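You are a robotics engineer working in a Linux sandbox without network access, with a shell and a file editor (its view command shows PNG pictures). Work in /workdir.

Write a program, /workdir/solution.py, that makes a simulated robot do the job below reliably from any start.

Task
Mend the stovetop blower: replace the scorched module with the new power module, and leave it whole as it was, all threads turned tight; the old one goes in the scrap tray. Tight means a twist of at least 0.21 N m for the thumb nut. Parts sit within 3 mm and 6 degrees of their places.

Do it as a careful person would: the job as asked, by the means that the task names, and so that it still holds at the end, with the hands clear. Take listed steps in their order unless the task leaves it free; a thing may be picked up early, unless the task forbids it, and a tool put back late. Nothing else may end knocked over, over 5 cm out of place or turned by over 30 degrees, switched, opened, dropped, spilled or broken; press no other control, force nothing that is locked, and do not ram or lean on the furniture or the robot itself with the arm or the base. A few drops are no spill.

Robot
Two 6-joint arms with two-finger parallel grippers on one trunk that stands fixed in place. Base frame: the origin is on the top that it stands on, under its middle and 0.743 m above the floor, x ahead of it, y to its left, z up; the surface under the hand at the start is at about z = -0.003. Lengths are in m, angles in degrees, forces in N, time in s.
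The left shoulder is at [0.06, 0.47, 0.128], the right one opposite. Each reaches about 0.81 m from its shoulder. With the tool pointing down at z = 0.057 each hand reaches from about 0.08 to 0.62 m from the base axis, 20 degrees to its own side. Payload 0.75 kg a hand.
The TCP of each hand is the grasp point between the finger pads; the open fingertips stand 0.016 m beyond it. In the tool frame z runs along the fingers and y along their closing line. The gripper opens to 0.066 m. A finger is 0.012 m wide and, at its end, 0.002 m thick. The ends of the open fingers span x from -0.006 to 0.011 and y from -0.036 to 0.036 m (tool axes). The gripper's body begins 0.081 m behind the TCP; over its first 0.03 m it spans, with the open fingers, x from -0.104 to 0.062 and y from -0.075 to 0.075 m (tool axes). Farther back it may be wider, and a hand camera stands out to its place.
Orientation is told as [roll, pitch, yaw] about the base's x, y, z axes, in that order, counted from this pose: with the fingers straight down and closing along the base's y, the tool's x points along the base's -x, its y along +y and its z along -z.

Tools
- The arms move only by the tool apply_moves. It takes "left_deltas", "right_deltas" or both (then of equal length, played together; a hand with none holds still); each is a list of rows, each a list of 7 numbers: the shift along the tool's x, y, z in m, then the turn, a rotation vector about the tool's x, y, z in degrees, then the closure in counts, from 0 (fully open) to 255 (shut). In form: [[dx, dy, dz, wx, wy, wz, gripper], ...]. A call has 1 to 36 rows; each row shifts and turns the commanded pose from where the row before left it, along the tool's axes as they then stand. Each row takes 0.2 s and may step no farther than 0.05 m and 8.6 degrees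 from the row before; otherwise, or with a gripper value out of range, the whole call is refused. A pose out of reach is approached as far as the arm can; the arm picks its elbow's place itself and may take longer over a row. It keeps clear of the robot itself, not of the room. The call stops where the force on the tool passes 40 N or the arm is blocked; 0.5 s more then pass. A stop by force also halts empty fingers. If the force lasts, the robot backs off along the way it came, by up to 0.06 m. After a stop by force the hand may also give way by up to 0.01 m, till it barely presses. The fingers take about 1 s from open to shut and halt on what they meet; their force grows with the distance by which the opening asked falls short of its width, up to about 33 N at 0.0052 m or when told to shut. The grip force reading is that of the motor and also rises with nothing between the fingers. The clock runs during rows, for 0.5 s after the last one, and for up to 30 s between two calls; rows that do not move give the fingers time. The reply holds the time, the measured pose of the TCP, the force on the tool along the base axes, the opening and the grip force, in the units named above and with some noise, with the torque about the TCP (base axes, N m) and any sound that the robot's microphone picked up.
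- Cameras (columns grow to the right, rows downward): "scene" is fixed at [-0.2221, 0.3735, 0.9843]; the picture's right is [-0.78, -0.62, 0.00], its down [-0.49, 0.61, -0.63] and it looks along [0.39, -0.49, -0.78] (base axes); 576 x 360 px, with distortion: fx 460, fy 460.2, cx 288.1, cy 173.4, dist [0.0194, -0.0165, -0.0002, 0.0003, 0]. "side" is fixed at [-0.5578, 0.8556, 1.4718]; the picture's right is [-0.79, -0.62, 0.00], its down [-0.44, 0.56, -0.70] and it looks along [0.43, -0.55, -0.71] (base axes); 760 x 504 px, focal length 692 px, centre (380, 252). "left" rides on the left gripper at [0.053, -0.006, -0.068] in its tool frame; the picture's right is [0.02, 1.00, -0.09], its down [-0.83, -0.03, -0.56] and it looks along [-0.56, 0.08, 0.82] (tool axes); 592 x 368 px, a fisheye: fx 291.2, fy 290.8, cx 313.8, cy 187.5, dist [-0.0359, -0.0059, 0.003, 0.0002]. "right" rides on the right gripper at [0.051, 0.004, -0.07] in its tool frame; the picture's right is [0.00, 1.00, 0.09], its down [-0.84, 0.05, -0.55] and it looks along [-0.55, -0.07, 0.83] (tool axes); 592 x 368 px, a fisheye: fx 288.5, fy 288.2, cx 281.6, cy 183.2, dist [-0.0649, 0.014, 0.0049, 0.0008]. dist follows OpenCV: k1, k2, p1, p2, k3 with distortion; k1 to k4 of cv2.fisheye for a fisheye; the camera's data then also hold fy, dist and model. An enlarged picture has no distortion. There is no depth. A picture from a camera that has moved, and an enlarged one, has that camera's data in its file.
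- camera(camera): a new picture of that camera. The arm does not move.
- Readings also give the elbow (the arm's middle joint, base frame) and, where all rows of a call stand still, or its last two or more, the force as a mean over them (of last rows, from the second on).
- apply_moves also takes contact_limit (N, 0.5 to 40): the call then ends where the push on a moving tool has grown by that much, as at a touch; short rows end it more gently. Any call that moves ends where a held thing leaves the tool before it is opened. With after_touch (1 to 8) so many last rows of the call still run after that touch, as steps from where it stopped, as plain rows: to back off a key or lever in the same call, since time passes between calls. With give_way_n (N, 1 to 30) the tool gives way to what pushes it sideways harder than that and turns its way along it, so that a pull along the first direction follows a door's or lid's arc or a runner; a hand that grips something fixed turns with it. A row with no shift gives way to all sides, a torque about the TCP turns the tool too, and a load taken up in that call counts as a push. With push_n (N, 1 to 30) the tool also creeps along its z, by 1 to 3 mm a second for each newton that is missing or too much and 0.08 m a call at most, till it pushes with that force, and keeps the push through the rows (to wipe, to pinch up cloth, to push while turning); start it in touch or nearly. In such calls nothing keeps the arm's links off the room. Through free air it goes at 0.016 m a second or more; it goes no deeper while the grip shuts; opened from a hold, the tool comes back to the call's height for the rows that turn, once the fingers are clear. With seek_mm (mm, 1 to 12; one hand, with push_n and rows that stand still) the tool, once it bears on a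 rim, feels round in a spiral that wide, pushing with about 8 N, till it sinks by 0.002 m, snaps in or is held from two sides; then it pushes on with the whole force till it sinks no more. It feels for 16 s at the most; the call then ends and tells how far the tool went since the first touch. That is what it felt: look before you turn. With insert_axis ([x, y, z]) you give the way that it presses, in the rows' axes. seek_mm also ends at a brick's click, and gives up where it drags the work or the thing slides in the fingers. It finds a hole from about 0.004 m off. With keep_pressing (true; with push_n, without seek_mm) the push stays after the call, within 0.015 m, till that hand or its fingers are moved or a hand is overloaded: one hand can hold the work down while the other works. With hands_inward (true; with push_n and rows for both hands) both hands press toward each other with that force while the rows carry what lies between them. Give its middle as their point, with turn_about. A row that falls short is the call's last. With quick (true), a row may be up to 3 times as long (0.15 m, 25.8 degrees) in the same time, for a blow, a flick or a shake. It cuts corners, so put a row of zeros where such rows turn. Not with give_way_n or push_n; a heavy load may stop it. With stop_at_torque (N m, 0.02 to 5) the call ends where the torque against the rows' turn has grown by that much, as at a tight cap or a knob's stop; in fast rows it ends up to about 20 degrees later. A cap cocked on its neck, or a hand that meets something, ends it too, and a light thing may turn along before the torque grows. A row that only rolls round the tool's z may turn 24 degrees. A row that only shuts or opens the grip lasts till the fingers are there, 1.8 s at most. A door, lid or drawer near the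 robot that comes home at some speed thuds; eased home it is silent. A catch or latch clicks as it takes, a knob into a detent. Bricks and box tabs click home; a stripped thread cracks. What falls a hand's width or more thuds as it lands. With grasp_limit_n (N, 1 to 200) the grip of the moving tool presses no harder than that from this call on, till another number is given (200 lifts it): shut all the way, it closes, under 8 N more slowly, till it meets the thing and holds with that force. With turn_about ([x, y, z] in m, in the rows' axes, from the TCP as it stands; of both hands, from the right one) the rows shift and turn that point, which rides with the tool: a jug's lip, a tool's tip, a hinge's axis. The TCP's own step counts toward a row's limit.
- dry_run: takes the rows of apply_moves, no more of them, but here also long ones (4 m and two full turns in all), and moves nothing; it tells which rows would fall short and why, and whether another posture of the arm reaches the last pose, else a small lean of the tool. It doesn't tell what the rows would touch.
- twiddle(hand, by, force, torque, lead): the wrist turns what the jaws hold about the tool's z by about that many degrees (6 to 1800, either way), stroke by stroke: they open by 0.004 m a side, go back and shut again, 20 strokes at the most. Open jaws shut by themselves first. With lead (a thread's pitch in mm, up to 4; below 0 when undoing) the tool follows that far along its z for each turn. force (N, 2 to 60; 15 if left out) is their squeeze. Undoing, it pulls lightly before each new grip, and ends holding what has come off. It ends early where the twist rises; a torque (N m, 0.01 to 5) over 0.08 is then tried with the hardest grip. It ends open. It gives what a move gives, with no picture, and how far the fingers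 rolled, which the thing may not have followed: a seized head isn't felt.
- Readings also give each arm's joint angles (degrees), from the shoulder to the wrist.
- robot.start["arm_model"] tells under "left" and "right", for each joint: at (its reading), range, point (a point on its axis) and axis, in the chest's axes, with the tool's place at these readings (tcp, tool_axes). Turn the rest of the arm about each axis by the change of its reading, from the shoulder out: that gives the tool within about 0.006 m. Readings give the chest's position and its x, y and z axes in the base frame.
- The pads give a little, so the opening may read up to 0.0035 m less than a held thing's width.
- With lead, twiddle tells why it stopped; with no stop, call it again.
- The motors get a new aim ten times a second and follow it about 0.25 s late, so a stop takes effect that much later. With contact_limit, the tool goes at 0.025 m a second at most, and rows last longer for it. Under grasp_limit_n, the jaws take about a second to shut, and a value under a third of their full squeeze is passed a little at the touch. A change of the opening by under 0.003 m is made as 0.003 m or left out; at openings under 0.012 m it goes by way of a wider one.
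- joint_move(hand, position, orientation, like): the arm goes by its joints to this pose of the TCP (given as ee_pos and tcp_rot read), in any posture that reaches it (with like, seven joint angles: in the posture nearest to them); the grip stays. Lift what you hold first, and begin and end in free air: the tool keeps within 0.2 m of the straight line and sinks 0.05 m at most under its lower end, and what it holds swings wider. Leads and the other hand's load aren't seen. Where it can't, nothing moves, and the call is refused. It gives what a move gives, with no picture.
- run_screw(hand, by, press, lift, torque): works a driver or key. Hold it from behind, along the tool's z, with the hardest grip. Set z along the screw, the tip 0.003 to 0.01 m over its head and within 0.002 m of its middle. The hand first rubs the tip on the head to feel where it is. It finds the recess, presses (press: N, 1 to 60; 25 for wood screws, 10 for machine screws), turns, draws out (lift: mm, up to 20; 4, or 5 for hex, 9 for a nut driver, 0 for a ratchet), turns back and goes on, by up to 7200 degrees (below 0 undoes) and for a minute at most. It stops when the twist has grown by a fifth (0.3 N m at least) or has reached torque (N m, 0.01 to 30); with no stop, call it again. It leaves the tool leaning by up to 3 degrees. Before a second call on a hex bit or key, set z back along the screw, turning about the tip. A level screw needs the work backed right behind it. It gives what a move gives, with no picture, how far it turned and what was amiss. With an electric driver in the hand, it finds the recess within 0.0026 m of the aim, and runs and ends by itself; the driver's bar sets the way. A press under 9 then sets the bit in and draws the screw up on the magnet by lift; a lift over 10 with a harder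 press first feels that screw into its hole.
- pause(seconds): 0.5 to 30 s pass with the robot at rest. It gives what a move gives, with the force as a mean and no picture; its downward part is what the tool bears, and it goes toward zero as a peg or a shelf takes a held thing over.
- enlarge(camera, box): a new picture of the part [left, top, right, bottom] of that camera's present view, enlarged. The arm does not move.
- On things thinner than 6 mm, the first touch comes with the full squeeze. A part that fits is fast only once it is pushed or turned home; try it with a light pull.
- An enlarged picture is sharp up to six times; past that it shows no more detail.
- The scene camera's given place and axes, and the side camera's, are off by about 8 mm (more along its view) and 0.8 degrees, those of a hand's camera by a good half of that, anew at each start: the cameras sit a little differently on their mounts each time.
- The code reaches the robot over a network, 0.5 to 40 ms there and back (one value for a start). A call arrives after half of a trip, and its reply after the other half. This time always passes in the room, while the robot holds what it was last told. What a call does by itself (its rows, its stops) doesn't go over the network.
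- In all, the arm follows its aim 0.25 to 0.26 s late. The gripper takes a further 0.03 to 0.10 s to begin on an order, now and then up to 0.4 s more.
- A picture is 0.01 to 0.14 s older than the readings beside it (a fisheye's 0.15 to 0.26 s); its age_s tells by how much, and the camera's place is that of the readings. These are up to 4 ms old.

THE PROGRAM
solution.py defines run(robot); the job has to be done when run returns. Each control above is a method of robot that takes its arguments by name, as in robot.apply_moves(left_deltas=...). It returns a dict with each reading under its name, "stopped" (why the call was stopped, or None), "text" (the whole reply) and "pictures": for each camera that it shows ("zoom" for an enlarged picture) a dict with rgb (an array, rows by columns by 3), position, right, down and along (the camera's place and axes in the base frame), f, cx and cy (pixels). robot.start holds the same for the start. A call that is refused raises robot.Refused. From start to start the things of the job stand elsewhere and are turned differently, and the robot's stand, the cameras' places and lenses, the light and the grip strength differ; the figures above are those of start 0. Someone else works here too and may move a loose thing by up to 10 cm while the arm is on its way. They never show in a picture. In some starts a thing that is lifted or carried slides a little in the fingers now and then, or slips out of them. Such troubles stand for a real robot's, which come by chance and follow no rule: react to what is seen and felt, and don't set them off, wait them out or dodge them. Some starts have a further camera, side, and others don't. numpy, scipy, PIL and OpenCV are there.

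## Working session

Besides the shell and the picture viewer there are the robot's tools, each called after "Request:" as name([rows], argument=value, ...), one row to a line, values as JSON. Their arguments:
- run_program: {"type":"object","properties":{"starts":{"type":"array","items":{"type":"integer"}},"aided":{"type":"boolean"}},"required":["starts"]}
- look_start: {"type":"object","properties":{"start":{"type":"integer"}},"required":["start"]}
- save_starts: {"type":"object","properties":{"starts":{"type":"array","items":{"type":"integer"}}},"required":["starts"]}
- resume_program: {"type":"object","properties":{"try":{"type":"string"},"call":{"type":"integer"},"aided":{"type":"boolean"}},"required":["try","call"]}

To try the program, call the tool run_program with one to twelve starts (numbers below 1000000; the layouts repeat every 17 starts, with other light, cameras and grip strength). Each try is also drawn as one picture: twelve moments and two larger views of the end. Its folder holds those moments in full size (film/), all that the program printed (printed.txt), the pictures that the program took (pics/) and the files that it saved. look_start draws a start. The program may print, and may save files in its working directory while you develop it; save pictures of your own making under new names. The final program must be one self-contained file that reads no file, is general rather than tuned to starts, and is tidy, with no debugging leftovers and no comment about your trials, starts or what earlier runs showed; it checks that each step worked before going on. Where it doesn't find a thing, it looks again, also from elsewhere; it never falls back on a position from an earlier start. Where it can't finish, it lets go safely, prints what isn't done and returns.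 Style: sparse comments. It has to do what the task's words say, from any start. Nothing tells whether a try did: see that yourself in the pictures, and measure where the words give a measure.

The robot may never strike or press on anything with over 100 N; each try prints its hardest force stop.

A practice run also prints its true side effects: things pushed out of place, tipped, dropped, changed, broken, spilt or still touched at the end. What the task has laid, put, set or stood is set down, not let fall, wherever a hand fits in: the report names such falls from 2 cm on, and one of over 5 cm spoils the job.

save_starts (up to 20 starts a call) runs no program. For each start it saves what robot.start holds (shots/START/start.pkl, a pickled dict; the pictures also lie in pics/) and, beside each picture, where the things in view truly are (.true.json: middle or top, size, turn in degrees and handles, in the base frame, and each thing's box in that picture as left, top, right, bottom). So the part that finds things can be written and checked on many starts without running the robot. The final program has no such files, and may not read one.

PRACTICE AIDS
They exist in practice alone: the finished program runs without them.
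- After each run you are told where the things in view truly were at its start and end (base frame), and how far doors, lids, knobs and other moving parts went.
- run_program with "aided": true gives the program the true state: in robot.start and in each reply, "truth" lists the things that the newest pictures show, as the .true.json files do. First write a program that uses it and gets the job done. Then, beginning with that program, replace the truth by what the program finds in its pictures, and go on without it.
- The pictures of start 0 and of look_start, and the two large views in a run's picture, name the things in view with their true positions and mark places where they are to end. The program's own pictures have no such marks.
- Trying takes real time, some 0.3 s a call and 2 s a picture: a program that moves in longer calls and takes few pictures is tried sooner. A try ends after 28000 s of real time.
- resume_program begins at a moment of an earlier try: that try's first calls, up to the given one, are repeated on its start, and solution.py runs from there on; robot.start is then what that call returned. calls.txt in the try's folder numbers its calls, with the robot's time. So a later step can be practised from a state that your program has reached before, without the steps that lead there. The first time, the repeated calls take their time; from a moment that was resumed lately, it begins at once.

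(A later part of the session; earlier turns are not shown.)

```bash
cd /workdir && cat dev/parts/4_arm.py dev/parts/5_bench.py
```

```text
# ---------------------------------------------------------------- arms

DOWN = turn(y=180)
OPEN = 0.066
UPPER_ARM, FOREARM, WRIST = np.array([0.05955, 0, 0.3]), 0.3, 0.1997
JOINT_LOW = np.array([-170, -95, 26, -120, 22, -172])
JOINT_HIGH = np.array([170, 66, 168, 120, 122, 172])
# base shift and tilt, joint offsets, camera shift and turn
ERROR_SPREAD = np.r_[[0.012] * 3, 0.3, 0.3, 2.5, 1, 1, 3, 2, 3, [0.006] * 3, [0.5] * 3]


def within_limits(path):
    return all(((q > JOINT_LOW) & (q < JOINT_HIGH)).all() for q in path)


class Kinematics:
    """One arm's geometry in degrees, with the errors that the pictures reveal."""

    def __init__(self, side):
        self.side, self.sign = side, 1 if side == "left" else -1
        self.shoulder = np.array([0.06, 0.47 * self.sign, 0.1281])
        self.errors = np.zeros(len(ERROR_SPREAD))
        self.doubt = 8 * MM

    def elbow(self, q):
        return pose(self.shoulder) @ turn(z=q[0]) @ turn(y=q[1]) @ pose(UPPER_ARM) @ turn(y=q[2])

    def forward(self, q):
        return self.elbow(q) @ shift(z=FOREARM) @ turn(z=q[3]) @ turn(y=q[4]) @ turn(z=q[5]) @ shift(z=WRIST)

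    def backward(self, T):
        wrist = T[:3, 3] - T[:3, 2] * WRIST - self.shoulder
        upper, crook = length(UPPER_ARM), np.arctan2(UPPER_ARM[0], UPPER_ARM[2])
        bend = np.arccos(np.clip((wrist @ wrist - upper ** 2 - FOREARM ** 2) / (2 * upper * FOREARM), -1, 1))
        lift = np.arctan2(length(wrist[:2]), wrist[2]) - np.arctan2(FOREARM * np.sin(bend), upper + FOREARM * np.cos(bend))
        rest = (turn(z=heading(wrist)) @ turn(y=(lift + bend) / DEG)).T @ T
        return np.array([heading(wrist), (lift - crook) / DEG, (bend + crook) / DEG, heading(rest[:2, 2]),
                         np.arccos(np.clip(rest[2, 2], -1, 1)) / DEG, heading([-rest[2, 0], rest[2, 1]])])

    def footing(self, errors):
        return pose(self.shoulder + errors[:3]) @ turn(*errors[3:5]) @ pose(-self.shoulder)

    def tool(self, q, errors=None):
        errors = self.errors if errors is None else errors
        return self.footing(errors) @ self.forward(q + errors[5:11])

    def joints(self, T):
        return self.backward(inverse(self.footing(self.errors)) @ T) - self.errors[5:11]

    def reaches(self, *poses):
        return within_limits(map(self.joints, poses))


class Arm(Kinematics):
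    """Drives one arm joint by joint, allowing for how far each joint trails its command."""

    def __init__(self, robot, side):
        super().__init__(side)
        self.robot, self.closure, self.squeeze = robot, 0, 200
        self.white = None
        self.lag = np.array([[-0.1, -0.1, 0, -0.15, -0.3, -0.1], [0.1, 1.6, 0.8, 0.1, 0.3, 0.15]])
        self.read(robot.start)
        self.command, self.aim = self.forward(self.q), self.q
        self.lens = robot.start["pictures"][side]
        self.mount = inverse(self.command) @ camera_pose(self.lens)

    def read(self, reply):
        rotation = Rotation.from_euler("xyz", reply[self.side + "_tcp_rot"], degrees=True).as_matrix()
        self.q = self.backward(pose(reply[self.side + "_ee_pos"], rotation) @ DOWN)
        self.gap = reply[self.side + "_finger_gap"]
        self.twist = reply[self.side + "_moment"][2]

    def here(self):
        return self.tool(self.q)

    def jump(self, q):
        """A move by the joints, which also sets the commanded pose outright."""
        T = self.forward(q)
        position = T[:3, 3].round(4)
        angles = Rotation.from_matrix((T @ DOWN)[:3, :3]).as_euler("xyz", degrees=True).round(1)
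        like = np.insert(q * [-self.sign, 1, 1, -self.sign, 1, -self.sign], 2, 0)
        self.read(self.robot.joint_move(hand=self.side, position=position.tolist(), orientation=angles.tolist(),
                                        like=like.tolist()))
        self.command = pose(position, Rotation.from_euler("xyz", angles, degrees=True).as_matrix()) @ DOWN
        self.aim = self.backward(self.command)

    def row(self):
        step = offset(np.eye(4), inverse(self.command) @ self.forward(self.aim))
        step = np.r_[step[:3].round(4), step[3:].round(1)]
        self.command = self.command @ nudge(np.eye(4), step)
        return [*step.tolist(), self.closure]

    def rows(self, path, start=None):
        last, rows = self.q if start is None else start, []
        for q in path:
            moving = abs(q - last) > 0.1
            self.aim = np.where(moving, q - np.where(q > last, *self.lag), self.aim)
            last = np.where(moving, q, last)
            rows.append(self.row())
        return rows

    def rest(self, count=2):
        return [[0] * 6 + [self.closure]] * count

    def jaw_rows(self, gap, count=1):
        self.closure = int(np.clip(round(255 * (1 - gap / OPEN)), 0, 255))
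        return self.rest(count)

    def play(self, rows):
        for first in range(0, len(rows), 36):
            batch = rows[first:first + 36]
            quick = any(length(row[:3]) > 0.049 or length(row[3:6]) > 8.5 for row in batch)
            reply = self.robot.apply_moves(**{self.side + "_deltas": batch}, grasp_limit_n=self.squeeze, quick=quick)
            self.read(reply)
            if reply["stopped"] or "out of reach" in reply["text"]:
                self.jump(self.q)
                raise Trouble(reply["stopped"] or "a pose was out of reach")

    def jaws(self, gap, squeeze=None):
        self.squeeze = squeeze or self.squeeze
        self.play(self.jaw_rows(gap, 3))

    def follow(self, path, free=True):
        """Goes through these joint angles; in free air it learns the joints' lag from where they end."""
        drift = path[-1] - [self.q, *path][max(0, len(path) - 5)]
        self.play(self.rows(path) + self.rest())
        note("  moved", (self.q - path[-1]) * 10, (self.here() - self.tool(path[-1]))[:3, 3] * 1e3, drift, (self.q - self.aim) * 10)
        if free:
            for lag, moved in zip(self.lag, (drift > 0.3, drift < -0.3)):
                lag += 0.5 * moved * np.clip(self.q - self.aim - lag, -0.3, 0.3)

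    def line(self, start, goal, pace):
        step = offset(start, goal)
        count = int(max(2, np.ceil(length(step[:3]) / pace), np.ceil(length(step[3:]) / 5)))
        return [self.joints(nudge(start, step * k / count)) for k in range(count + 1)]

    def move(self, goal, pace=0.012, free=True):
        self.follow(self.line(self.here(), goal, pace)[1:], free)

    def settle(self, goal, tolerance=MM, tries=3, pace=0.012):
        for _ in range(tries):
            self.move(goal, pace)
            if length(offset(self.here() @ PAD, goal @ PAD)[:3] * [1, 1, 0.7]) < tolerance:
                break

    def dipped(self, carried, goal):
        """Joint angles that bring a frame in the hand to goal by the shoulder and the wrist alone."""
        def miss(angles):
            return offset(self.tool(angles) @ carried, goal)[[0, 1, 2, 5]]

        q, used = self.q.copy(), [1, 3, 4, 5]
        for _ in range(4):
            slopes = np.array([miss(q) - miss(q + step) for step in 0.01 * np.eye(6)[used]]).T * 100
            q[used] += np.linalg.solve(slopes, miss(q))
        return q

    def trim(self, carried, goal, tries=5):
        """Small steps stick, so each wrist joint that is off draws back and runs up again."""
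        for _ in range(tries):
            q = self.dipped(carried, goal)
            wrong = abs(q - self.q) > [np.inf, np.inf, np.inf, 0.1, 0.1, 0.3]
            if not wrong.any():
                break
            q = np.where(wrong, q, self.q)
            self.follow([q - back * wrong for back in (0.8, 0.8, 0.8, 0.4, 0, 0)])

    def dip(self, depth):
        """Lowers the command by the shoulder alone."""
        angle = depth / length(self.here()[:2, 3] - self.shoulder[:2]) / DEG
        rows = []
        for _ in range(3):
            self.aim = self.aim + [0, angle / 3, 0, 0, 0, 0]
            rows.append(self.row())
        self.play(rows + self.rest(1))

    def touch_down(self, most=0.012):
        """Goes down till something bears the hand or its load, then takes the pressure off."""
        start = self.here()[2, 3]
        for depth in np.arange(2 * MM, most + 4 * MM, 2 * MM):
            self.dip(2 * MM)
            if self.here()[2, 3] > start - depth + 3 * MM:
                break
        note("touch", depth * 1e3, (start - self.here()[2, 3]) * 1e3)
        self.relax()

    def relax(self):
        self.aim = self.q - self.lag.mean(0)
        self.play([self.row()] + self.rest(1))

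    def glance(self):
        picture = self.robot.camera(camera=self.side)["pictures"][self.side]
        if self.white is None:
            colours = np.asarray(picture["rgb"], "f4")[30:150].reshape(-1, 3) + 1
            bright = colours[colours.mean(1) >= np.median(colours.mean(1))]
            self.white = np.median(bright / bright.mean(1, keepdims=True), axis=0)
        return View(self, picture)

    def zoom(self, centre, radius):
        local = apply(inverse(self.here() @ nudge(self.mount, self.errors[11:])), centre)
        half = np.clip(np.arctan2(max(radius, 0.06), length(local)) * self.lens["f"], 40, 150)
        size = np.array(self.lens["rgb"].shape[1::-1])
        middle = np.clip(pixels(self.lens, local), half, size - [half, half + 60])
        box = np.r_[middle - half, middle + half].astype(int).tolist()
        return View(self, self.robot.enlarge(camera=self.side, box=box)["pictures"]["zoom"])

    def viewpoint(self, target, height, spin=0, outward=0, sideways=0):
        """A tool pose at about that height from which target is seen clear of the fingers, or None."""
        for more in range(0, 60, 6):
            T = turn(z=heading(target - self.shoulder)) @ turn(sideways, -outward - more) @ turn(z=spin) @ DOWN
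            sight = T[:3, :3] @ [-0.25, 0, 0.97]
            T[:3, 3] = target + sight * (height + 0.065 - target[2]) / sight[2] - T[:3, :3] @ self.mount[:3, 3]
            if sight[2] < -0.5 and self.reaches(T):
                return T
        return None


# ---------------------------------------------------------------- the bench and the ways across it

AMPLE = 0.015
JOINT_PACE = np.array([4, 3, 4, 6, 6, 12])
JOINT_LEVER = np.array([0.5, 0.5, 0.45, 0.25, 0.25, 0.12]) * DEG


class Thing:
    """A part, with its pose kept in the frame of the foot or the hand that carries it."""

    def __init__(self, name, kind, scale, colour=None, x=0):
        self.name, self.kind, self.colour = name, kind, colour
        self.shape = model(kind, scale)
        self.seat = seat(kind, scale, x) if kind in SEAT else None
        self.carrier = self.local = None

    def here(self):
        return self.carrier.here() @ self.local if self.carrier else self.local

    def place(self, T, carrier=None):
        self.carrier, self.local = carrier, inverse(carrier.here()) @ T if carrier else T

    def body(self):
        return self.shape.at(self.here())


class Bench:
    """All that is known of the work place."""

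    def __init__(self, robot):
        self.arms = [Worker(robot, side, self) for side in ("left", "right")]
        self.things, self.fixtures = [], [POLE, *BASES]
        self.foot, self.table, self.scale = None, -0.005, 1.0

    def add(self, *details, carrier=None, **more):
        thing = Thing(*details, self.scale, **more)
        if carrier:
            thing.carrier, thing.local = carrier, thing.seat
        self.things.append(thing)
        return thing

    def carried_by(self, carrier):
        return [thing for thing in self.things if thing.carrier is carrier]

    def bodies(self, skip=()):
        return self.fixtures + [thing.body() for thing in self.things if thing not in skip and thing.local is not None]


class Worker(Arm):
    """An arm that keeps clear of what stands on the bench."""

    def __init__(self, robot, side, bench):
        super().__init__(robot, side)
        self.bench = bench
        self.home = shift(0.25, 0.4 * self.sign, 0.36) @ DOWN

    def limbs(self, q):
        return [PALM.at(self.tool(q)), SLEEVE.at(self.footing(self.errors) @ self.elbow(q + self.errors[5:11]))]

    def obstacles(self, skip=()):
        others = [limb for arm in self.bench.arms if arm is not self for limb in arm.limbs(arm.q)]
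        return self.bench.bodies([*skip, *self.bench.carried_by(self)]) + others

    def room(self, T, gap, obstacles, limit=AMPLE):
        """The hand's clearance at a working pose and above it; the fingers may come closer than the rest."""
        if not self.reaches(T):
            return -1
        limit = fingers(gap).at(raised(T, 4 * MM)).clearance(obstacles, limit - 4 * MM) + 4 * MM
        for limb in self.limbs(self.joints(T)):
            limit = limb.clearance(obstacles, min(limit, limb.low[2] - self.bench.table))
        hand = Shape.union([fingers(gap), PALM])
        for height in np.arange(0.03, 0.2, 0.03) if T[2, 3] < 0.06 else ():
            limit = hand.at(raised(T, height)).clearance(obstacles, limit) if limit > 0 else limit
        return limit

    def via(self, T, height=0, inward=0):
        """T lifted to that height, set more upright, and drawn toward home till the arm reaches it."""
        rise = max(0, height - T[2, 3])
        T = nudge(T, np.r_[0, 0, rise, np.cross(T[:3, 2], [0, 0, -1]) / DEG * min(1, rise / 0.25)])
        home = unit((self.home[:3, 3] - T[:3, 3]) * [1, 1, 0])
        return next(filter(self.reaches, (pose(home * (inward + 0.01 * k)) @ T for k in range(20))), T)

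    def route(self, goal):
        """A clear way to goal in three legs of joint angles: up, across and down."""
        def clearance(q):
            shapes = [moving.at(self.tool(q)), *self.limbs(q)]
            return min(shape.clearance(obstacles, min(0.05, shape.low[2] - self.bench.table)) for shape in shapes)

        def clear(a, b, margin):
            span, gone = length((b - a) * JOINT_LEVER), 0
            while gone < span:
                q = a + (b - a) * gone / span
                free = clearance(q)
                if free < min(margin, *(np.minimum(slack, 0.6 * slack) + 0.08 * length((q - ends) * JOINT_LEVER))):
                    return False
                gone += max(0.7 * free, 0.006)
            return True

        moving = Shape.union([fingers(self.gap)] + [thing.shape.at(thing.local) for thing in self.bench.carried_by(self)])
        obstacles, margins = self.obstacles(), np.array([0.012, 0.002]) + 2 * self.doubt
        start, ends = self.here(), np.array([self.q, self.joints(goal)])
        slack = np.array([clearance(q) - MM for q in ends])
        if not self.reaches(goal) or slack[1] < 0:
            raise Trouble("the hand doesn't fit where it has to go")
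        for margin, inward, height in itertools.product(margins, (0, 0.06, 0.15), (0, 0.14, 0.2, 0.25, 0.3, 0.34, 0.39)):
            up, over = self.via(start, height, inward), self.via(goal, height, inward)
            legs = [self.line(start, up, 0.06), [self.joints(up), self.joints(over)], self.line(over, goal, 0.06)]
            smooth = all(abs(np.diff(legs[k], axis=0)).max() < 40 and within_limits(legs[k][1:-1]) for k in (0, 2))
            smooth = smooth and within_limits(legs[1])
            if smooth and all(clear(a, b, margin) for k in (1, 0, 2) for a, b in zip(legs[k], legs[k][1:])):
                return legs
        raise Trouble("there is no clear way for the arm")

    def travel(self, goal):
        path = [self.q]
        for leg in self.route(goal):
            rows = (abs(np.diff(leg, axis=0)) / JOINT_PACE).max() * (len(leg) - 1)
            if rows > 0.03:
                shares = (1 - np.cos(np.linspace(0, np.pi, int(rows) + 4)[1:])) / 2
                path += list(np.transpose([np.interp(shares, np.linspace(0, 1, len(leg)), j) for j in np.transpose(leg)]))
        self.follow(path)

    def overlook(self, target, height, spin=0, outward=0, sideways=0):
        """Takes the camera to where it sees target; tells whether there is such a place."""
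        obstacles, margin = self.obstacles(), 0.015 + 3 * self.doubt
        for higher in (0, 0.03, 0.06, 0.1, 0.15, 0.2):
            T = self.viewpoint(target, height + higher, spin, outward, sideways)
            if T is not None and self.room(T, OPEN, obstacles, 2 * margin) > margin:
                self.travel(T)
                return True
        return False
```

```bash
cd /workdir && cat dev/parts/6_survey.py dev/parts/7_look.py
```

```text
# ---------------------------------------------------------------- finding things

def blower_head(scale):
    nuts = [model("nut", scale).at(seat("nut", scale, x)) for x in (-STUD_X, STUD_X)]
    return Shape.union([model("bracket", scale).at(seat("bracket", scale)), *nuts])


def spot_nuts(view):
    found = view.match(model("nut", 1), [shift(*view.camera()[:2, 3], 0.14)], 0.2, colour="brass", keep=8)
    return [(score, T[:3, 3] + [0, 0, 0.015]) for score, T in found if score > 0.08]


def spot_blower(view):
    """Seeks two brass nuts a stud spacing apart, with the propeller beside them."""
    head, eye, results = blower_head(1), view.camera()[:3, 3], []
    blades = apply(seat("bracket", 1), [solid.mean(0) * MM for solid in propeller(0)])
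    for (_, a), (_, b) in itertools.permutations(spot_nuts(view), 2):
        if 0.08 < length(a - b) < 0.125:
            middle = eye + ((a + b) / 2 - eye) * 2 * STUD_X * MM / length(a - b)
            guess = pose(middle) @ turn(z=heading(a - b)) @ shift(z=-0.159)
            for score, T in view.match(head, [guess], 0.006, keep=1):
                colours = sample(view.image, pixels(view.lens, apply(inverse(view.camera()) @ T, blades))[None])
                results.append((score * tint("brass", colours).mean(), pose([*(a + b)[:2] / 2, -0.005], T[:3, :3])))
    return best_of(results)


def spot_leaflet(views, table, covers):
    """The leaflet's stand as a wedge over the printed, tinted patch ahead."""
    total = count = 0
    for view in views:
        image, grid = view.plan(np.array([0.25, 0, table]), 360, 0.002)
        level = np.log(cv2.medianBlur(image, 3) + 15)
        busy = (cv2.morphologyEx(level.mean(-1), cv2.MORPH_GRADIENT, np.ones((5, 5))) * 2 - 0.3).clip(0, 1)
        warm = level[..., 0] - level[..., 1:].mean(-1)
        paper, grid = cv2.blur(busy + (warm * 10).clip(-1, 1) * (abs(warm) < 0.3), (5, 5))[::5, ::5], grid[::5, ::5]
        shown = view.shows(grid.reshape(-1, 3), covers).reshape(paper.shape)
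        shown &= (abs(grid[..., 0] - 0.37) < 0.18) & (abs(grid[..., 1]) < 0.56)
        total, count = total + paper * shown, count + shown
    paper = total / np.maximum(count, 1)
    paper = ((paper - np.percentile(paper[count > 0], 30) - 0.25).clip(-0.25, 0.3) * (count > 0)).astype("f4")
    y, x = np.mgrid[-35:36, -35:36]
    results = []
    for yaw in range(-45, 46, 3):
        depth, width, _ = apply(turn(z=-yaw), np.stack([x, y, 0 * x], -1)).transpose(2, 0, 1)
        inside = np.clip(depth + 0.5, 0, 1) * np.clip(21 + 0.15 * depth - abs(width), 0, 1)
        stencil = ((inside - 0.3) * (abs(depth - 4) < 10) * (abs(width) < 28)).astype("f4")
        _, top, _, (column, row) = cv2.minMaxLoc(cv2.filter2D(paper, -1, stencil, borderType=cv2.BORDER_CONSTANT))
        results.append((top, pose(grid[row, column]) @ turn(z=yaw)))
    wedge = np.vstack([block((-20, 230), (-250, 250), (0, 10)), block((160, 230), (-250, 250), [290])])
    return Shape.build([wedge], spacing=10).at(best_of(results)[1])


def calibrate(arm, views, T, scale, known=False):
    """Fits the arm's errors to views of the whole blower; gives the blower's pose and scale."""
    nut, head = model("nut", scale), blower_head(scale)
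    seats = [seat("nut", scale, x) for x in (-STUD_X, STUD_X)]
    stack = [model(kind, scale).at(seat(kind, scale)) for kind in ("foot", "module", "copper", "sink", "bracket")]
    body, crown = Shape.union(stack), [0, 0, 15 * scale * MM]
    spread = np.r_[ERROR_SPREAD, np.array([0.03, 0.03, 0.006, 10, 0.05]) * (0.001 if known else 1), MM, MM]

    def blower(values):
        return nudge(T, [*values[17:20], 0, 0, values[20]]) @ np.diag([1 + values[21]] * 3 + [1])

    def placed(values, k=None):
        return blower(values) if k is None else blower(values) @ raised(seats[k], values[22 + k])

    def seen(view, k=None):
        return lambda values: inverse(view.camera(values)) @ placed(values, k)

    def misses(values):
        return np.array([pixels(view.lens, apply(relative(values), point)) - place
                         for view, relative, point, place in marks])

    marks = []
    for view in views:
        guesses = [raised(T @ turn(z=yaw), z) for yaw in (-7, 0, 7) for z in (-0.016, 0, 0.016)]
        for _, rough in view.match(head, guesses, 0.055, keep=1):
            covers = [stack[-1].at(rough)]
            for k in (0, 1):
                score, N = best_of([refine([view], nut, N, [0.003, 0.003, 0.008, 1, 1, 0.01], covers)
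                                    for _, N in view.match(nut, [rough @ seats[k]], 0.01, covers, keep=1)])
                if score > 0.45:
                    marks.append((view, seen(view, k), crown, pixels(view.lens, apply(inverse(view.camera()) @ N, crown))))
    if len(marks) < len(views):
        raise Trouble("the blower isn't seen clearly")
    values = np.zeros(len(spread))
    for softness in (200, 20, 5, 2, 2):
        trust = 1 / np.hypot(1, length(misses(values)) / softness)[:, None]
        values = spread * least_squares(lambda u: np.r_[(misses(u * spread) * trust).ravel(), u], values / spread).x
    note("marks", length(misses(values)).round(1))
    arm.errors, arm.doubt = values[:17], 2 * MM
    nuts = [nut.at(placed(values, k)) for k in (0, 1)]
    sightings = [(view, view.edges(body, placed(values), nuts), seen(view)) for view in views]
    sightings += [(view, view.edges(nut, placed(values, k), [body.at(placed(values))]), seen(view, k))
                  for view in views for k in (0, 1)]
    values = adjust(sightings, spread, (6, 5, 4, 3, 3, 3), values)
    note("calibrated", np.median(length(misses(values))).round(2), (values / spread).round(1))
    arm.errors = values[:17]
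    return nudge(T, [*values[17:20], 0, 0, values[20]]), scale * (1 + values[21])


# ---------------------------------------------------------------- keeping track of things

SYMMETRY = {"nut": 20, "module": 90, "copper": 180, "sink": 180, "tray": 180, "bracket": 360, "foot": 360}
SURE = {"nut": 0.55, "module": 0.55, "copper": 0.45, "sink": 0.35, "tray": 0.35, "bracket": 0.35, "foot": 0.3}


def assembly(bench, thing):
    """The shape of a thing with all that is mounted on it, and the shapes that may hide it."""
    parts = bench.carried_by(thing)
    return Shape.union([thing.shape] + [part.shape.at(part.local) for part in parts]), bench.bodies([thing, *parts])


def locate(bench, view, thing, T, radius):
    """Fits a thing to the view within radius of T; gives the score and the pose."""
    shape, covers = assembly(bench, thing)
    free = thing.carrier or thing.kind == "bracket"
    spread = [0.004, 0.004, 0.004, 3, 3, 3] if free else [0.005, 0.005, view.arm.doubt * 0.7, 0.2, 0.2, 6]
    yaws = (0,) if thing.kind == "nut" else (-5, 0, 5)
    guesses = [T] + [G for _, G in view.match(shape, [nudge(T, [0] * 5 + [yaw]) for yaw in yaws], radius, covers, keep=2)]
    return best_of([refine([view], shape, G, spread, covers) for G in guesses])


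def look(arm, thing, radius=0.02):
    """Measures a thing, or the blower that it is mounted on; gives the view, or None if it isn't there."""
    bench = arm.bench
    whole = bench.foot if thing.carrier is bench.foot else thing
    view = arm.zoom(thing.body().centre, whole.shape.radius + radius)
    score, T = locate(bench, view, whole, whole.here(), radius)
    note("look", whole.name, score, offset(whole.here(), T) * [1e3, 1e3, 1e3, 1, 1, 1], show=(view, *assembly(bench, whole), T))
    if score < SURE[whole.kind]:
        return None
    whole.place(T, whole.carrier)
    return view


def misfit(bench, view, thing):
    """Measures how a mounted part sits; gives its offset from the seat in the blower's axes."""
    tight = thing.kind == "nut"
    spread = [0.0004, 0.0004, 0.004, 1, 1, 0.01] if tight else [0.002, 0.002, 0.002, 2, 2, 2]
    covers = bench.bodies([thing])
    score, T = best_of([refine([view], thing.shape, raised(thing.here(), height), spread, covers)
                        for height in (-2 * MM, 0, 2 * MM)])
    note("misfit", thing.name, score, offset(thing.seat, inverse(bench.foot.here()) @ T) * [1e3, 1e3, 1e3, 1, 1, 1], show=(view, thing.shape, covers, T))
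    if score < SURE[thing.kind] * 0.8:
        raise Trouble(f"the {thing.name} isn't seen in its seat")
    return offset(thing.seat, inverse(bench.foot.here()) @ T)


def on_table(T):
    return -0.07 < T[0, 3] < 0.58 and abs(T[1, 3]) < 0.6


def candidates(bench, views, thing, radius=0.2):
    """Poses at which the thing may stand under these views, the likeliest first."""
    shape, found = assembly(bench, thing)[0], []
    yaws = (0,) if thing.kind == "nut" else range(0, SYMMETRY[thing.kind], 10)
    for view in views:
        eye = view.camera()
        sight = view.tool()[:3, :3] @ [-0.25, 0, 0.97]
        centre = eye[:3, 3] + sight * (bench.table - eye[2, 3]) / sight[2]
        found += view.match(shape, [pose(centre) @ turn(z=yaw) for yaw in yaws], radius, colour=thing.colour)
    return [T for score, T in sorted(found, key=lambda result: -result[0]) if on_table(T)]


def confirm(arm, thing, T):
    """Takes a close look at a place where the thing may be."""
    bench = arm.bench
    body = thing.shape.at(T)
    if not arm.overlook(body.centre, max(0.2, body.high[2] + 0.13)):
        return False
    view = arm.zoom(body.centre, body.radius + 0.04)
    score, T = locate(bench, view, thing, T, 0.04)
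    note("confirm", thing.name, score, T[:3, 3] * 1e3, show=(view, *assembly(bench, thing), T))
    if score >= SURE[thing.kind]:
        thing.place(T)
    return score >= SURE[thing.kind]


def nearest_arm(bench, T):
    return min(bench.arms, key=lambda arm: length(T[:3, 3] - arm.shoulder))


def scan(bench):
    """Pictures of the whole table from both hands."""
    views = []
    for arm in bench.arms:
        arm.travel(arm.home)
    for arm in bench.arms:
        for x, y, yaw, lean in ((0.13, 0.29, 0, 10), (0.08, 0.14, 0, 10), (0.22, 0.14, 0, 10), (0.3, 0.14, 180, 20),
                                (0.3, 0.33, 180, 20)):
            arm.travel(arm.via(shift(x, y * arm.sign, 0.36) @ turn(z=yaw) @ turn(y=lean) @ DOWN))
            views.append(arm.glance())
        arm.travel(arm.home)
    return views


def find_blower(bench, views):
    """Looks down on each likely nut till the whole blower shows."""
    nuts = sorted((nut for view in views for nut in spot_nuts(view)), key=lambda nut: -nut[0])
    for spin, (_, top) in zip((0, 60, -60, 120, -120, 0, 60, -60), nuts):
        arm = nearest_arm(bench, pose(top))
        score, T = spot_blower(arm.glance()) if arm.overlook(top, 0.36, spin) else (0, None)
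        note("blower", score, top * 1e3)
        arm.travel(arm.home)
        if score > 0.22:
            return T
    raise Trouble("the blower can't be found")


def search(bench, thing, views=None):
    """Finds a thing that isn't where it was last seen."""
    thing.place(None)
    for T in candidates(bench, views or scan(bench), thing)[:6]:
        arm = nearest_arm(bench, T)
        found = confirm(arm, thing, T)
        arm.travel(arm.home)
        if found:
            return
    raise Trouble(f"the {thing.name} can't be found")


def tune(arm, known):
    """Calibrates an arm on views of the whole blower from all round."""
    bench, views = arm.bench, []
    T = bench.foot.here()
    crown = apply(T, [0, 0, 0.14])
    for spin, outward, sideways in ((0, 0, 0), (50, 25, 15), (100, 5, -15), (150, 20, 0), (60, 30, -20), (0, 35, 0),
                                    (-60, 10, -20), (-100, 25, 20), (-150, 10, 0), (-30, 5, 20)):
        if arm.overlook(crown, 0.285 + outward * MM, spin, outward, sideways):
            views.append(arm.zoom(crown, 0.1))
    arm.travel(arm.home)
    return calibrate(arm, views, T, bench.scale, known)
```

```bash
cd /workdir && cat dev/parts/8_work.py dev/parts/9_job.py; cat dev/debug.py
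```

```text
# ---------------------------------------------------------------- handling

# where the fingertips go (mm), the hand's turns, the width (mm) and the squeeze (N)
GRIP = {"nut": ((0, 0, 3.2), range(0, 360, 30), 25, 15), "bracket": ((0, -7, 21), (90, 270), 28, 200),
        "sink": ((0, 0, 2), (0, 180), 50, 200), "copper": ((0, 0, 3.2), (0, 180), 40, 200),
        "module": ((0, 0, 5), (0, 90, 180, 270), 40, 25)}
SPIRAL = [(0, 0), (0, 0), (1, 0), (-1, 0), (0, 1), (0, -1), (1.3, 1.3), (-1.3, -1.3), (1.3, -1.3), (-1.3, 1.3)]


def width(bench, thing):
    return GRIP[thing.kind][2] * bench.scale * MM


def opening(bench, thing):
    return min(OPEN, width(bench, thing) + (0.009 if thing.kind == "nut" else 0.018))


def back(thing):
    return shift(z=-0.036 if thing.kind == "nut" else -0.055)


def holds(arm, thing):
    return abs(arm.gap - width(arm.bench, thing)) < 4 * MM and arm.closure == 255


def grips(bench, thing):
    """Tool poses in the thing's frame with a small cost for leaning, the upright ones first."""
    point, spins = np.array(GRIP[thing.kind][0]) * bench.scale * MM, GRIP[thing.kind][1]
    for lean, spin in itertools.product((0, 8, -8, 16, -16, 25, -25), spins):
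        grip = pose(point) @ turn(z=spin) @ DOWN @ turn(y=lean) @ inverse(PAD)
        if PALM.at(grip).clearance([thing.shape], AMPLE) > 2 * MM:
            yield abs(lean) * 0.3 * MM, grip


def seats(bench, thing):
    return [bench.foot.here() @ thing.seat @ turn(z=yaw) for yaw in range(0, 360, SYMMETRY[thing.kind])]


def stud_top(bench):
    return bench.foot.here()[2, 3] + STUD_TOP * bench.scale * MM


def lift(bench, T):
    """How far a thing at T has to rise to be free."""
    mounted = length(T[:2, 3] - bench.foot.here()[:2, 3]) < 0.06 and T[2, 3] > bench.table + 0.05
    return stud_top(bench) - T[2, 3] + 0.014 if mounted else 0.04


def lying(bench, thing):
    """The pose in which a thing rests on the table; the bracket leans back on a blade."""
    tilts = np.arange(-60, -20, 0.2) if thing.kind == "bracket" else [0]
    corners = thing.shape.corners - [0, -0.005, 0.015]
    T = turn(x=max(tilts, key=lambda tilt: apply(turn(x=tilt), corners)[:, 2].min()))
    return raised(T, bench.table - apply(T, thing.shape.corners)[:, 2].min())


def parking(arms, thing):
    """Free places on the table that these arms can reach, the handiest first."""
    bench, cell = arms[0].bench, 0.004
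    free = np.ones((400, 400), "u1")
    free[:187] = 0
    kept = [other.body() for other in bench.things if other.kind in ("foot", "tray", "module") and other is not thing]
    for bodies, margin in ((bench.bodies([thing]), 1), (kept, 9)):
        for _, corners in Shape.union(bodies).solids:
            outline = cv2.convexHull((corners[:, 1::-1] / cell + 200).astype("i4"))
            cv2.polylines(cv2.fillConvexPoly(free, outline, 0), [outline], True, 0, margin)
    distance = cv2.distanceTransform(free, cv2.DIST_L2, 5) * cell
    spots = np.mgrid[0:0.47:0.02, -0.36:0.37:0.02].reshape(2, -1).T
    reach = np.array([length(spots - arm.shoulder[:2]) for arm in arms])
    effort = 0.3 * length(spots - bench.foot.here()[:2, 3]) + (abs(reach - 0.33).max(0) - 0.07).clip(0)
    effort += 1.5 * cv2.dilate(distance, np.ones((25, 25)))[tuple((spots / cell + 200).astype(int).T)]
    rest, places = lying(bench, thing), []
    for yaw in range(0, 360, 15 if thing.kind in ("sink", "copper") else 30):
        prints = spots[:, None] + apply(turn(z=yaw) @ rest, thing.shape.edges[::5, :3])[:, :2]
        space = distance[tuple((prints / cell + 200).astype(int).T)].min(0)
        cost = effort + np.maximum(8 * (0.03 - space), 2 * (space - 0.03))
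        usable = (space > 0.014) & (abs(reach - 0.38) < 0.19).all(0)
        places += [(cost[k], shift(*spots[k]) @ turn(z=yaw) @ rest) for k in np.flatnonzero(usable)]
    return [T for _, T in sorted(places, key=lambda place: place[0])[:1200]]


def room_at(arm, thing, T, grip, obstacles):
    tool = T @ grip
    if not arm.reaches(tool @ back(thing), raised(tool, lift(arm.bench, T))):
        return -1
    room = arm.room(tool, opening(arm.bench, thing), obstacles)
    return room if room <= 0 else arm.room(tool @ back(thing), opening(arm.bench, thing), obstacles, room)


def best_place(arm, thing, grip, places):
    obstacles, best = arm.obstacles([thing]), (-1, None)
    for T in places:
        best = best_of([best, (room_at(arm, thing, T, grip, obstacles), T)])
        if best[0] >= AMPLE - MM:
            break
    return best


def best_grip(arm, thing, places):
    """The grip that leaves the hand most room, both here and at one of the places."""
    obstacles, best = arm.obstacles([thing]), (0, None)
    for cost, grip in grips(arm.bench, thing):
        room = room_at(arm, thing, thing.here(), grip, obstacles) if AMPLE - cost > best[0] else -1
        if room - cost > best[0]:
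            best = best_of([best, (min(room, best_place(arm, thing, grip, places)[0]) - cost, grip)])
    note("grip", thing.name, best[0] * 1e3)
    return best[1]


def approach(arm, thing, choose):
    """Brings the open hand over a thing, following it if it has been moved; gives the grip and the view."""
    bench = arm.bench
    arm.jaws(opening(bench, thing))
    for _ in range(4):
        grip, expected = choose(), thing.here()
        if grip is None:
            raise Trouble(f"the hand can't get at the {thing.name}")
        arm.travel(expected @ grip @ back(thing))
        view = look(arm, thing)
        if not view:
            search(bench, thing.carrier or thing)
        elif length(offset(expected, thing.here()) * [1, 1, 1, MM, MM, MM]) < 0.008:
            return grip, view
    raise Trouble(f"the {thing.name} doesn't stay in place")


def pick(arm, thing, places):
    bench = arm.bench
    grip, _ = approach(arm, thing, lambda: best_grip(arm, thing, places))
    tool = thing.here() @ grip
    arm.settle(tool @ shift(z=-0.012))
    arm.settle(tool, pace=0.004)
    arm.jaws(0, GRIP[thing.kind][3])
    note("closed", thing.name, (arm.gap - width(bench, thing)) * 1e3, offset(tool, arm.here()) * [1e3, 1e3, 1e3, 1, 1, 1])
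    if not holds(arm, thing):
        let_go(arm, thing)
        raise Trouble(f"the fingers missed the {thing.name}")
    height = lift(bench, thing.here())
    thing.place(thing.here(), arm)
    arm.move(raised(arm.here(), height), 0.004, free=False)
    check_load(arm, thing)


def check_load(arm, thing):
    if not holds(arm, thing) or not look(arm, thing, 0.012):
        raise Trouble(f"the {thing.name} has slipped")


def let_go(arm, thing):
    arm.jaws(opening(arm.bench, thing))
    arm.move(arm.here() @ back(thing), 0.008)


def lower(arm, thing, T):
    arm.move(raised(T, 3 * MM) @ inverse(thing.local), 0.004, free=False)
    arm.touch_down()


def bring(arm, thing, places):
    """Takes a thing and holds it over one of the places, which it gives."""
    if thing.carrier is not arm:
        pick(arm, thing, places)
    room, T = best_place(arm, thing, inverse(thing.local), places)
    if room <= 0:
        raise Trouble(f"there is no room to put the {thing.name} down")
    arm.travel(raised(T, lift(arm.bench, T)) @ inverse(thing.local))
    check_load(arm, thing)
    return T


def set_down(arm, thing, places):
    lower(arm, thing, bring(arm, thing, places))
    thing.place(thing.here())
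    let_go(arm, thing)
    if not look(arm, thing):
        search(arm.bench, thing)


def thread_on(arm, thing, goal):
    """Feels for the studs with the part's holes."""
    bench = arm.bench
    holes = np.array([[-1, 0, 0], [1, 0, 0]]) * STUD_X * bench.scale * MM * (thing.kind != "nut")
    for x, y in SPIRAL:
        mouth = shift(1.2 * MM * x, 1.2 * MM * y, stud_top(bench) - goal[2, 3]) @ goal
        arm.settle(raised(mouth, 4 * MM) @ inverse(thing.local), pace=0.003)
        arm.trim(thing.local, mouth)
        arm.dip(thing.here()[2, 3] - mouth[2, 3] + 5 * MM)
        check_load(arm, thing)
        depth = stud_top(bench) - apply(thing.here(), holes)[:, 2]
        note("entry", x, y, depth * 1e3, offset(goal, thing.here()) * [1e3, 1e3, 1e3, 1, 1, 1])
        if depth.min() > 2.2 * MM:
            return
        arm.move(raised(arm.here(), depth.max() + 0.01), 0.004, free=False)
        check_load(arm, thing)
    raise Trouble(f"the {thing.name} doesn't go onto the studs")


def mount(arm, thing):
    bench = arm.bench
    goal = bring(arm, thing, seats(bench, thing))
    if thing.kind == "module":
        arm.settle(raised(goal, 7 * MM) @ inverse(thing.local), pace=0.005)
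        check_load(arm, thing)
        arm.trim(thing.local, raised(goal, 2 * MM))
        arm.touch_down()
    else:
        thread_on(arm, thing, goal)
        if thing.kind == "nut":
            arm.touch_down()
        else:
            lower(arm, thing, goal)
    note("mounted", thing.name, offset(goal, thing.here()) * [1e3, 1e3, 1e3, 1, 1, 1])
    rise = thing.here()[2, 3] - goal[2, 3] if thing.kind == "nut" else 0
    thing.carrier, thing.local = bench.foot, raised(thing.seat, rise)
    let_go(arm, thing)
    view = look(arm, thing)
    if not view:
        raise Trouble("the blower has moved")
    misfit(bench, view, thing)


# ---------------------------------------------------------------- the thumb nuts

PITCH = MM


class Spanner:
    """Open fingers astride a nut, which turn it in strokes that stay clear of the motor and the blades."""

    def __init__(self, arm, nut):
        self.arm, self.nut, self.bench = arm, nut, arm.bench
        self.wide = opening(self.bench, nut)
        nut.local = raised(nut.seat, nut.local[2, 3] - nut.seat[2, 3])
        grip, view = approach(arm, nut, self.choose)
        self.pad = nut.local @ grip @ PAD
        self.rise = self.measure(view)
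        arm.settle(self.bench.foot.here() @ self.pad @ inverse(PAD) @ shift(z=-0.025))
        self.centre()

    def choose(self):
        """The grip in the middle of the longest free stroke."""
        arm, obstacles = self.arm, self.arm.obstacles([self.nut])
        tips = raised(self.bench.foot.here() @ self.nut.seat, 6 * MM)
        tools = [tips @ turn(z=yaw) @ DOWN @ inverse(PAD) for yaw in range(0, 360, 5)]
        room = np.array([arm.room(T, self.wide, obstacles) for T in tools])
        for self.half in range(40, 10, -5):
            swept = np.array([np.roll(room, k) for k in range(-self.half // 5, self.half // 5 + 1)]).T
            merit, T = best_of([(rooms.min() + 0.02 * rooms.mean(), T) for rooms, T in zip(swept, tools)
                                if arm.reaches(T @ back(self.nut)) and abs(arm.joints(T)[5]) < JOINT_HIGH[5] - self.half])
            if merit > 7.5 * MM:
                note("stroke room", self.half * 2, heading((inverse(self.bench.foot.here()) @ T)[:2, 0]), arm.joints(T))
                return inverse(self.nut.here()) @ T
        return None

    def centre(self):
        self.axis = self.bench.foot.here() @ self.pad
        self.arm.settle(self.axis @ inverse(PAD), pace=0.004)
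        self.arm.trim(PAD, self.axis, 2)
        self.angle = 0

    def measure(self, view=None):
        """How far the nut stands above its seat."""
        view = view or look(self.arm, self.nut)
        if not view:
            raise Trouble("the blower has moved")
        self.rise = misfit(self.bench, view, self.nut)[2]
        self.nut.local = raised(self.nut.seat, self.rise)
        return self.rise

    def keep_centred(self):
        miss = offset(self.bench.foot.here() @ self.pad, self.arm.here() @ PAD)
        note("off centre", miss[:3] * 1e3, self.arm.gap * 1e3)
        if length(miss[:2]) > 2 * MM or abs(miss[2]) > 1.3 * MM:
            self.arm.move(raised(self.arm.here(), 6 * MM), 0.003)
            self.centre()

    def station(self, angle):
        q = self.arm.dipped(PAD, self.axis @ turn(z=angle))
        return np.r_[self.arm.q[:3], q[3:]]

    def swing(self, angle, step=20):
        """Rows that turn the hand about the nut, clockwise from above, to this angle."""
        angles = np.linspace(self.angle, angle, int(np.ceil(abs(angle - self.angle) / step)) + 1)
        stations, self.angle = [self.station(a) for a in angles], angle
        return self.arm.rows(stations[1:], stations[0]) + self.arm.rest(1)

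    def strokes(self, sense, count, squeeze):
        arm, rows = self.arm, []
        for _ in range(count):
            rows += self.swing(-sense * self.half) + arm.jaw_rows(0)
            rows += self.swing(sense * self.half) + arm.jaw_rows(self.wide)
        arm.squeeze = squeeze
        arm.play(rows)

    def comes_off(self):
        """Tries the nut with a light pull."""
        arm, rise = self.arm, self.rise
        arm.jaws(0, 10)
        start = arm.here()
        arm.move(raised(start, 4 * MM), MM, free=False)
        halfway = rise + (arm.here() - start)[2, 3] / 2
        self.nut.local = raised(self.nut.seat, halfway)
        free = self.measure() > max(halfway, rise + MM)
        arm.move(start, MM, free=False)
        arm.jaws(self.wide)
        self.rise, self.nut.local = rise, raised(self.nut.seat, rise)
        return free

    def step(self, angle):
        """One short turn with the full grip; gives the twist that the wrist bears after it."""
        arm, sense, rows = self.arm, np.sign(angle), []
        if abs(self.angle + angle) > self.half or arm.closure < 255:
            rows = arm.jaw_rows(self.wide) + self.swing(-sense * self.half) + arm.jaw_rows(0, 2)
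        arm.squeeze = 200
        arm.play(rows + self.swing(self.angle + angle, 6))
        note("step", self.angle, (arm.aim - arm.q)[5], arm.twist, arm.gap * 1e3, (arm.here()[2, 3] - self.axis[2, 3]) * 1e3 - 16.8)
        return sense * (0.225 * (arm.aim - arm.q)[5] + arm.twist) / 2


def undo(arm, nut):
    spanner = Spanner(arm, nut)
    for _ in range(10):
        spanner.step(-8)
    arm.jaws(spanner.wide)
    spanner.measure()
    for _ in range(40):
        before = spanner.rise
        spanner.keep_centred()
        spanner.strokes(-1, 3, 15)
        resting = spanner.measure() - before < PITCH * spanner.half / 150
        if resting and spanner.rise > 4 * MM and spanner.comes_off():
            return let_go(arm, nut)
    raise Trouble(f"the {nut.name} doesn't come loose")


def do_up(arm, nut):
    spanner = Spanner(arm, nut)
    for _ in range(20):
        count = min(3, int((spanner.rise - 0.9 * MM) / PITCH * 180 / spanner.half))
        if count < 1:
            break
        spanner.strokes(1, count, 15)
        spanner.measure()
        spanner.keep_centred()
    twist = 0
    for _ in range(80):
        twist = spanner.step(16 if twist < 0.2 else 4)
        if twist > 0.38:
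            break
    arm.relax()
    arm.jaws(spanner.wide)
    spanner.measure()
    let_go(arm, nut)
# ---------------------------------------------------------------- the job

def attune(arm, foot):
    tune(arm, True)


def park(arm, thing):
    set_down(arm, thing, parking([arm], thing))


def pile(arm, thing):
    sink = next(other for other in arm.bench.things if other.kind == "sink")
    set_down(arm, thing, [sink.here() @ shift(z=sink.shape.high[2]) @ turn(z=yaw) for yaw in (0, 180)])


def pass_on(arm, thing):
    set_down(arm, thing, parking(arm.bench.arms, thing))


def scrap(arm, thing):
    tray = arm.bench.tray
    if not confirm(arm, tray, tray.here()):
        search(arm.bench, tray)
    set_down(arm, thing, [raised(tray.here(), 4 * MM) @ turn(z=yaw) for yaw in range(0, 360, 90)])


def finish(arm, foot):
    arm.travel(arm.home)


def perform(action, arm=None, thing=None):
    if arm is None:
        return action()
    for other in arm.bench.arms:
        if other is not arm and length(offset(other.here(), other.home)[:3]) > 0.03:
            other.travel(other.home)
    action(arm, thing)


class Job:
    def __init__(self, robot):
        self.bench = Bench(robot)
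        self.steps = [(self.survey,)]

    def survey(self):
        bench = self.bench
        for arm in bench.arms:
            arm.jump(arm.joints(arm.home))
        views = scan(bench)
        T = find_blower(bench, views)
        bench.foot = bench.add("blower", "foot")
        bench.foot.place(T)
        bench.add("bracket", "bracket", carrier=bench.foot)
        bench.fixtures.append(spot_leaflet(views, bench.table, bench.bodies()))
        note("leaflet", bench.fixtures[-1].corners[:, :2].mean(0) * 1e3)
        self.arm = nearest_arm(bench, shift(y=-0.02) @ T)
        self.helper = next(arm for arm in bench.arms if arm is not self.arm)
        T, bench.scale = tune(self.arm, False)
        note("tuned", T[:3, 3] * 1e3, heading(T[:2, 0]), bench.scale * 100)
        bench.things, bench.table = [], T[2, 3]
        bench.foot = foot = bench.add("blower", "foot")
        foot.place(T)
        self.old = bench.add("scorched module", "module", carrier=foot)
        stack = [bench.add(name, kind, carrier=foot)
                 for name, kind in (("copper plate", "copper"), ("heat sink", "sink"), ("motor bracket", "bracket"))]
        nuts = [bench.add(name, "nut", carrier=foot, colour="brass", x=x)
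                for name, x in (("first nut", -STUD_X), ("second nut", STUD_X))]
        self.new = bench.add("power module", "module", colour="white")
        self.tray = bench.tray = bench.add("scrap tray", "tray", colour="red")
        for thing in (self.new, self.tray):
            search(bench, thing, views)
        arm, helper, steps = self.arm, self.helper, []
        hands = {thing: arm if length(thing.here()[:2, 3] - arm.shoulder[:2]) < reach else helper
                 for thing, reach in zip((self.new, self.tray, *nuts), (0.56, 0.56, 0.52, 0.52))}
        if hands[self.new] is helper:
            steps += [(pass_on, helper, self.new)]
        steps += [(action, hands[nut], nut) for nut in nuts for action in (undo, park)]
        steps += [(action, arm, part) for action, part in zip((park, park, pile), stack[::-1])]
        if hands[self.tray] is helper:
            steps += [(pass_on, arm, self.old)]
        steps += [(scrap, hands[self.tray], self.old)] + [(mount, arm, part) for part in (self.new, *stack)]
        steps += [(action, hands[nut], nut) for nut in nuts[::-1] for action in (mount, do_up)]
        self.steps += [(attune, helper, foot)] * (helper in hands.values()) + steps + [(finish, arm, foot)]


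def run(robot):
    job = Job(robot)
    while job.steps:
        action, *details = job.steps.pop(0)
        action(*details)

# ---- practice harness
import pickle,os,time,traceback,copy,json
np.set_printoptions(suppress=True,linewidth=200,precision=1)
class Rec:
    def __init__(s,r,n): s.r=r;s.n=n;s.start=r.start;s.Refused=r.Refused;s.clock=0
    def __getattr__(s,k):
        def f(**kw):
            s.n+=1;x=getattr(s.r,k)(**kw);s.clock=x.get('clock',s.clock)
            ex=[l for l in x['text'].split('\n') if k in('apply_moves','joint_move') and not l.startswith(('clock','left_','right_','chest','left joints','right joints'))]
            if ex or x['stopped']: note('!!',x['stopped'],ex)
            return x
        return f
LOG=open('log.txt','w');REC=None;JOB=None;os.makedirs('dbg',exist_ok=True)
def dump(name,extra=None):
    for a in JOB.bench.arms: a.robot=None
    try:
        with open(name,'wb') as f: P(f).dump((JOB,extra))
    finally:
        for a in JOB.bench.arms: a.robot=REC
class P(pickle.Pickler):
    def persistent_id(s,o):
        if (isinstance(o,type) or type(o).__name__=='function') and globals().get(o.__name__) is o: return o.__name__
        if isinstance(o,Shape) and hasattr(o,'key'): return o.key
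class U(pickle.Unpickler):
    def persistent_load(s,k): return globals()[k] if isinstance(k,str) else model(*k)
_model=model
def model(*a):
    m=_model(*a);m.key=a;return m
def _vs(v):
    d=dict(v.__dict__);d.pop('image');d['lens']={k:x for k,x in dict(v.lens).items()};return d
def _vl(v,d):
    v.__dict__.update(d)
View.__getstate__=_vs
def _as(a):
    d=dict(a.__dict__);d['lens']=dict(a.lens,rgb=np.zeros((368,592,0)));return d
Arm.__getstate__=_as
def note(*a,show=None):
    f=lambda x:'%.2f'%x if isinstance(x,(float,np.floating)) else '['+' '.join('%.1f'%v for v in x.ravel())+']' if isinstance(x,np.ndarray) else str(x)
    print(REC.n,*map(f,a),file=LOG,flush=True)
    if show:
        v,shape,covers,T=show;im=(255*(v.image/255).clip(0,1)**0.75).astype('u1')
        if T is not None:
          for u in pixels(v.lens,apply(inverse(v.camera())@T,v.edges(shape,T,covers)[:,:3])): cv2.circle(im,tuple((u*16).round().astype(int).tolist()),12,(0,255,0),-1,cv2.LINE_AA,4)
        cv2.putText(im,' '.join([str(REC.n),*map(f,a[:3])]),(5,22),0,.7,(255,255,0),2);k=f'dbg/{REC.n:04d}_{a[0]}'
        cv2.imwrite(k+'.jpg',im[...,::-1]);dump(k+'.pkl',(v,a[1],T))
_cal=calibrate
def calibrate(arm,views,*a):
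    dump(f'dbg/{REC.n:04d}_calib.pkl',(views,a));return _cal(arm,views,*a)
_scan=scan
def scan(*a):
    V=_scan(*a);dump(f'dbg/{REC.n:04d}_scan.pkl',V);return V
def label(st): return ' '.join(getattr(x,'__name__',getattr(x,'name','')) for x in st)
def run(robot):
    global REC,JOB
    R=os.environ.get('RES') or (open('/workdir/dev/resume.txt').read().strip() if robot.start['clock']>0.5 else '')
    REC=Rec(robot,int(R.split('/')[-1].split('_')[0]) if R else 0)
    if R:
        JOB=U(open(R,'rb')).load()[0]
        for a in JOB.bench.arms: a.robot=REC
    else: JOB=Job(REC)
    t=time.time()
    try:
        while JOB.steps:
            dump(f'dbg/{REC.n:04d}_step.pkl');st=JOB.steps.pop(0);note('=====',label(st),int(REC.clock),int(time.time()-t))
            perform(*st)
        print('done',REC.n,int(time.time()-t))
    except Exception as e:
        note(traceback.format_exc());print('FAILED at',REC.n,label(st),repr(e))
```

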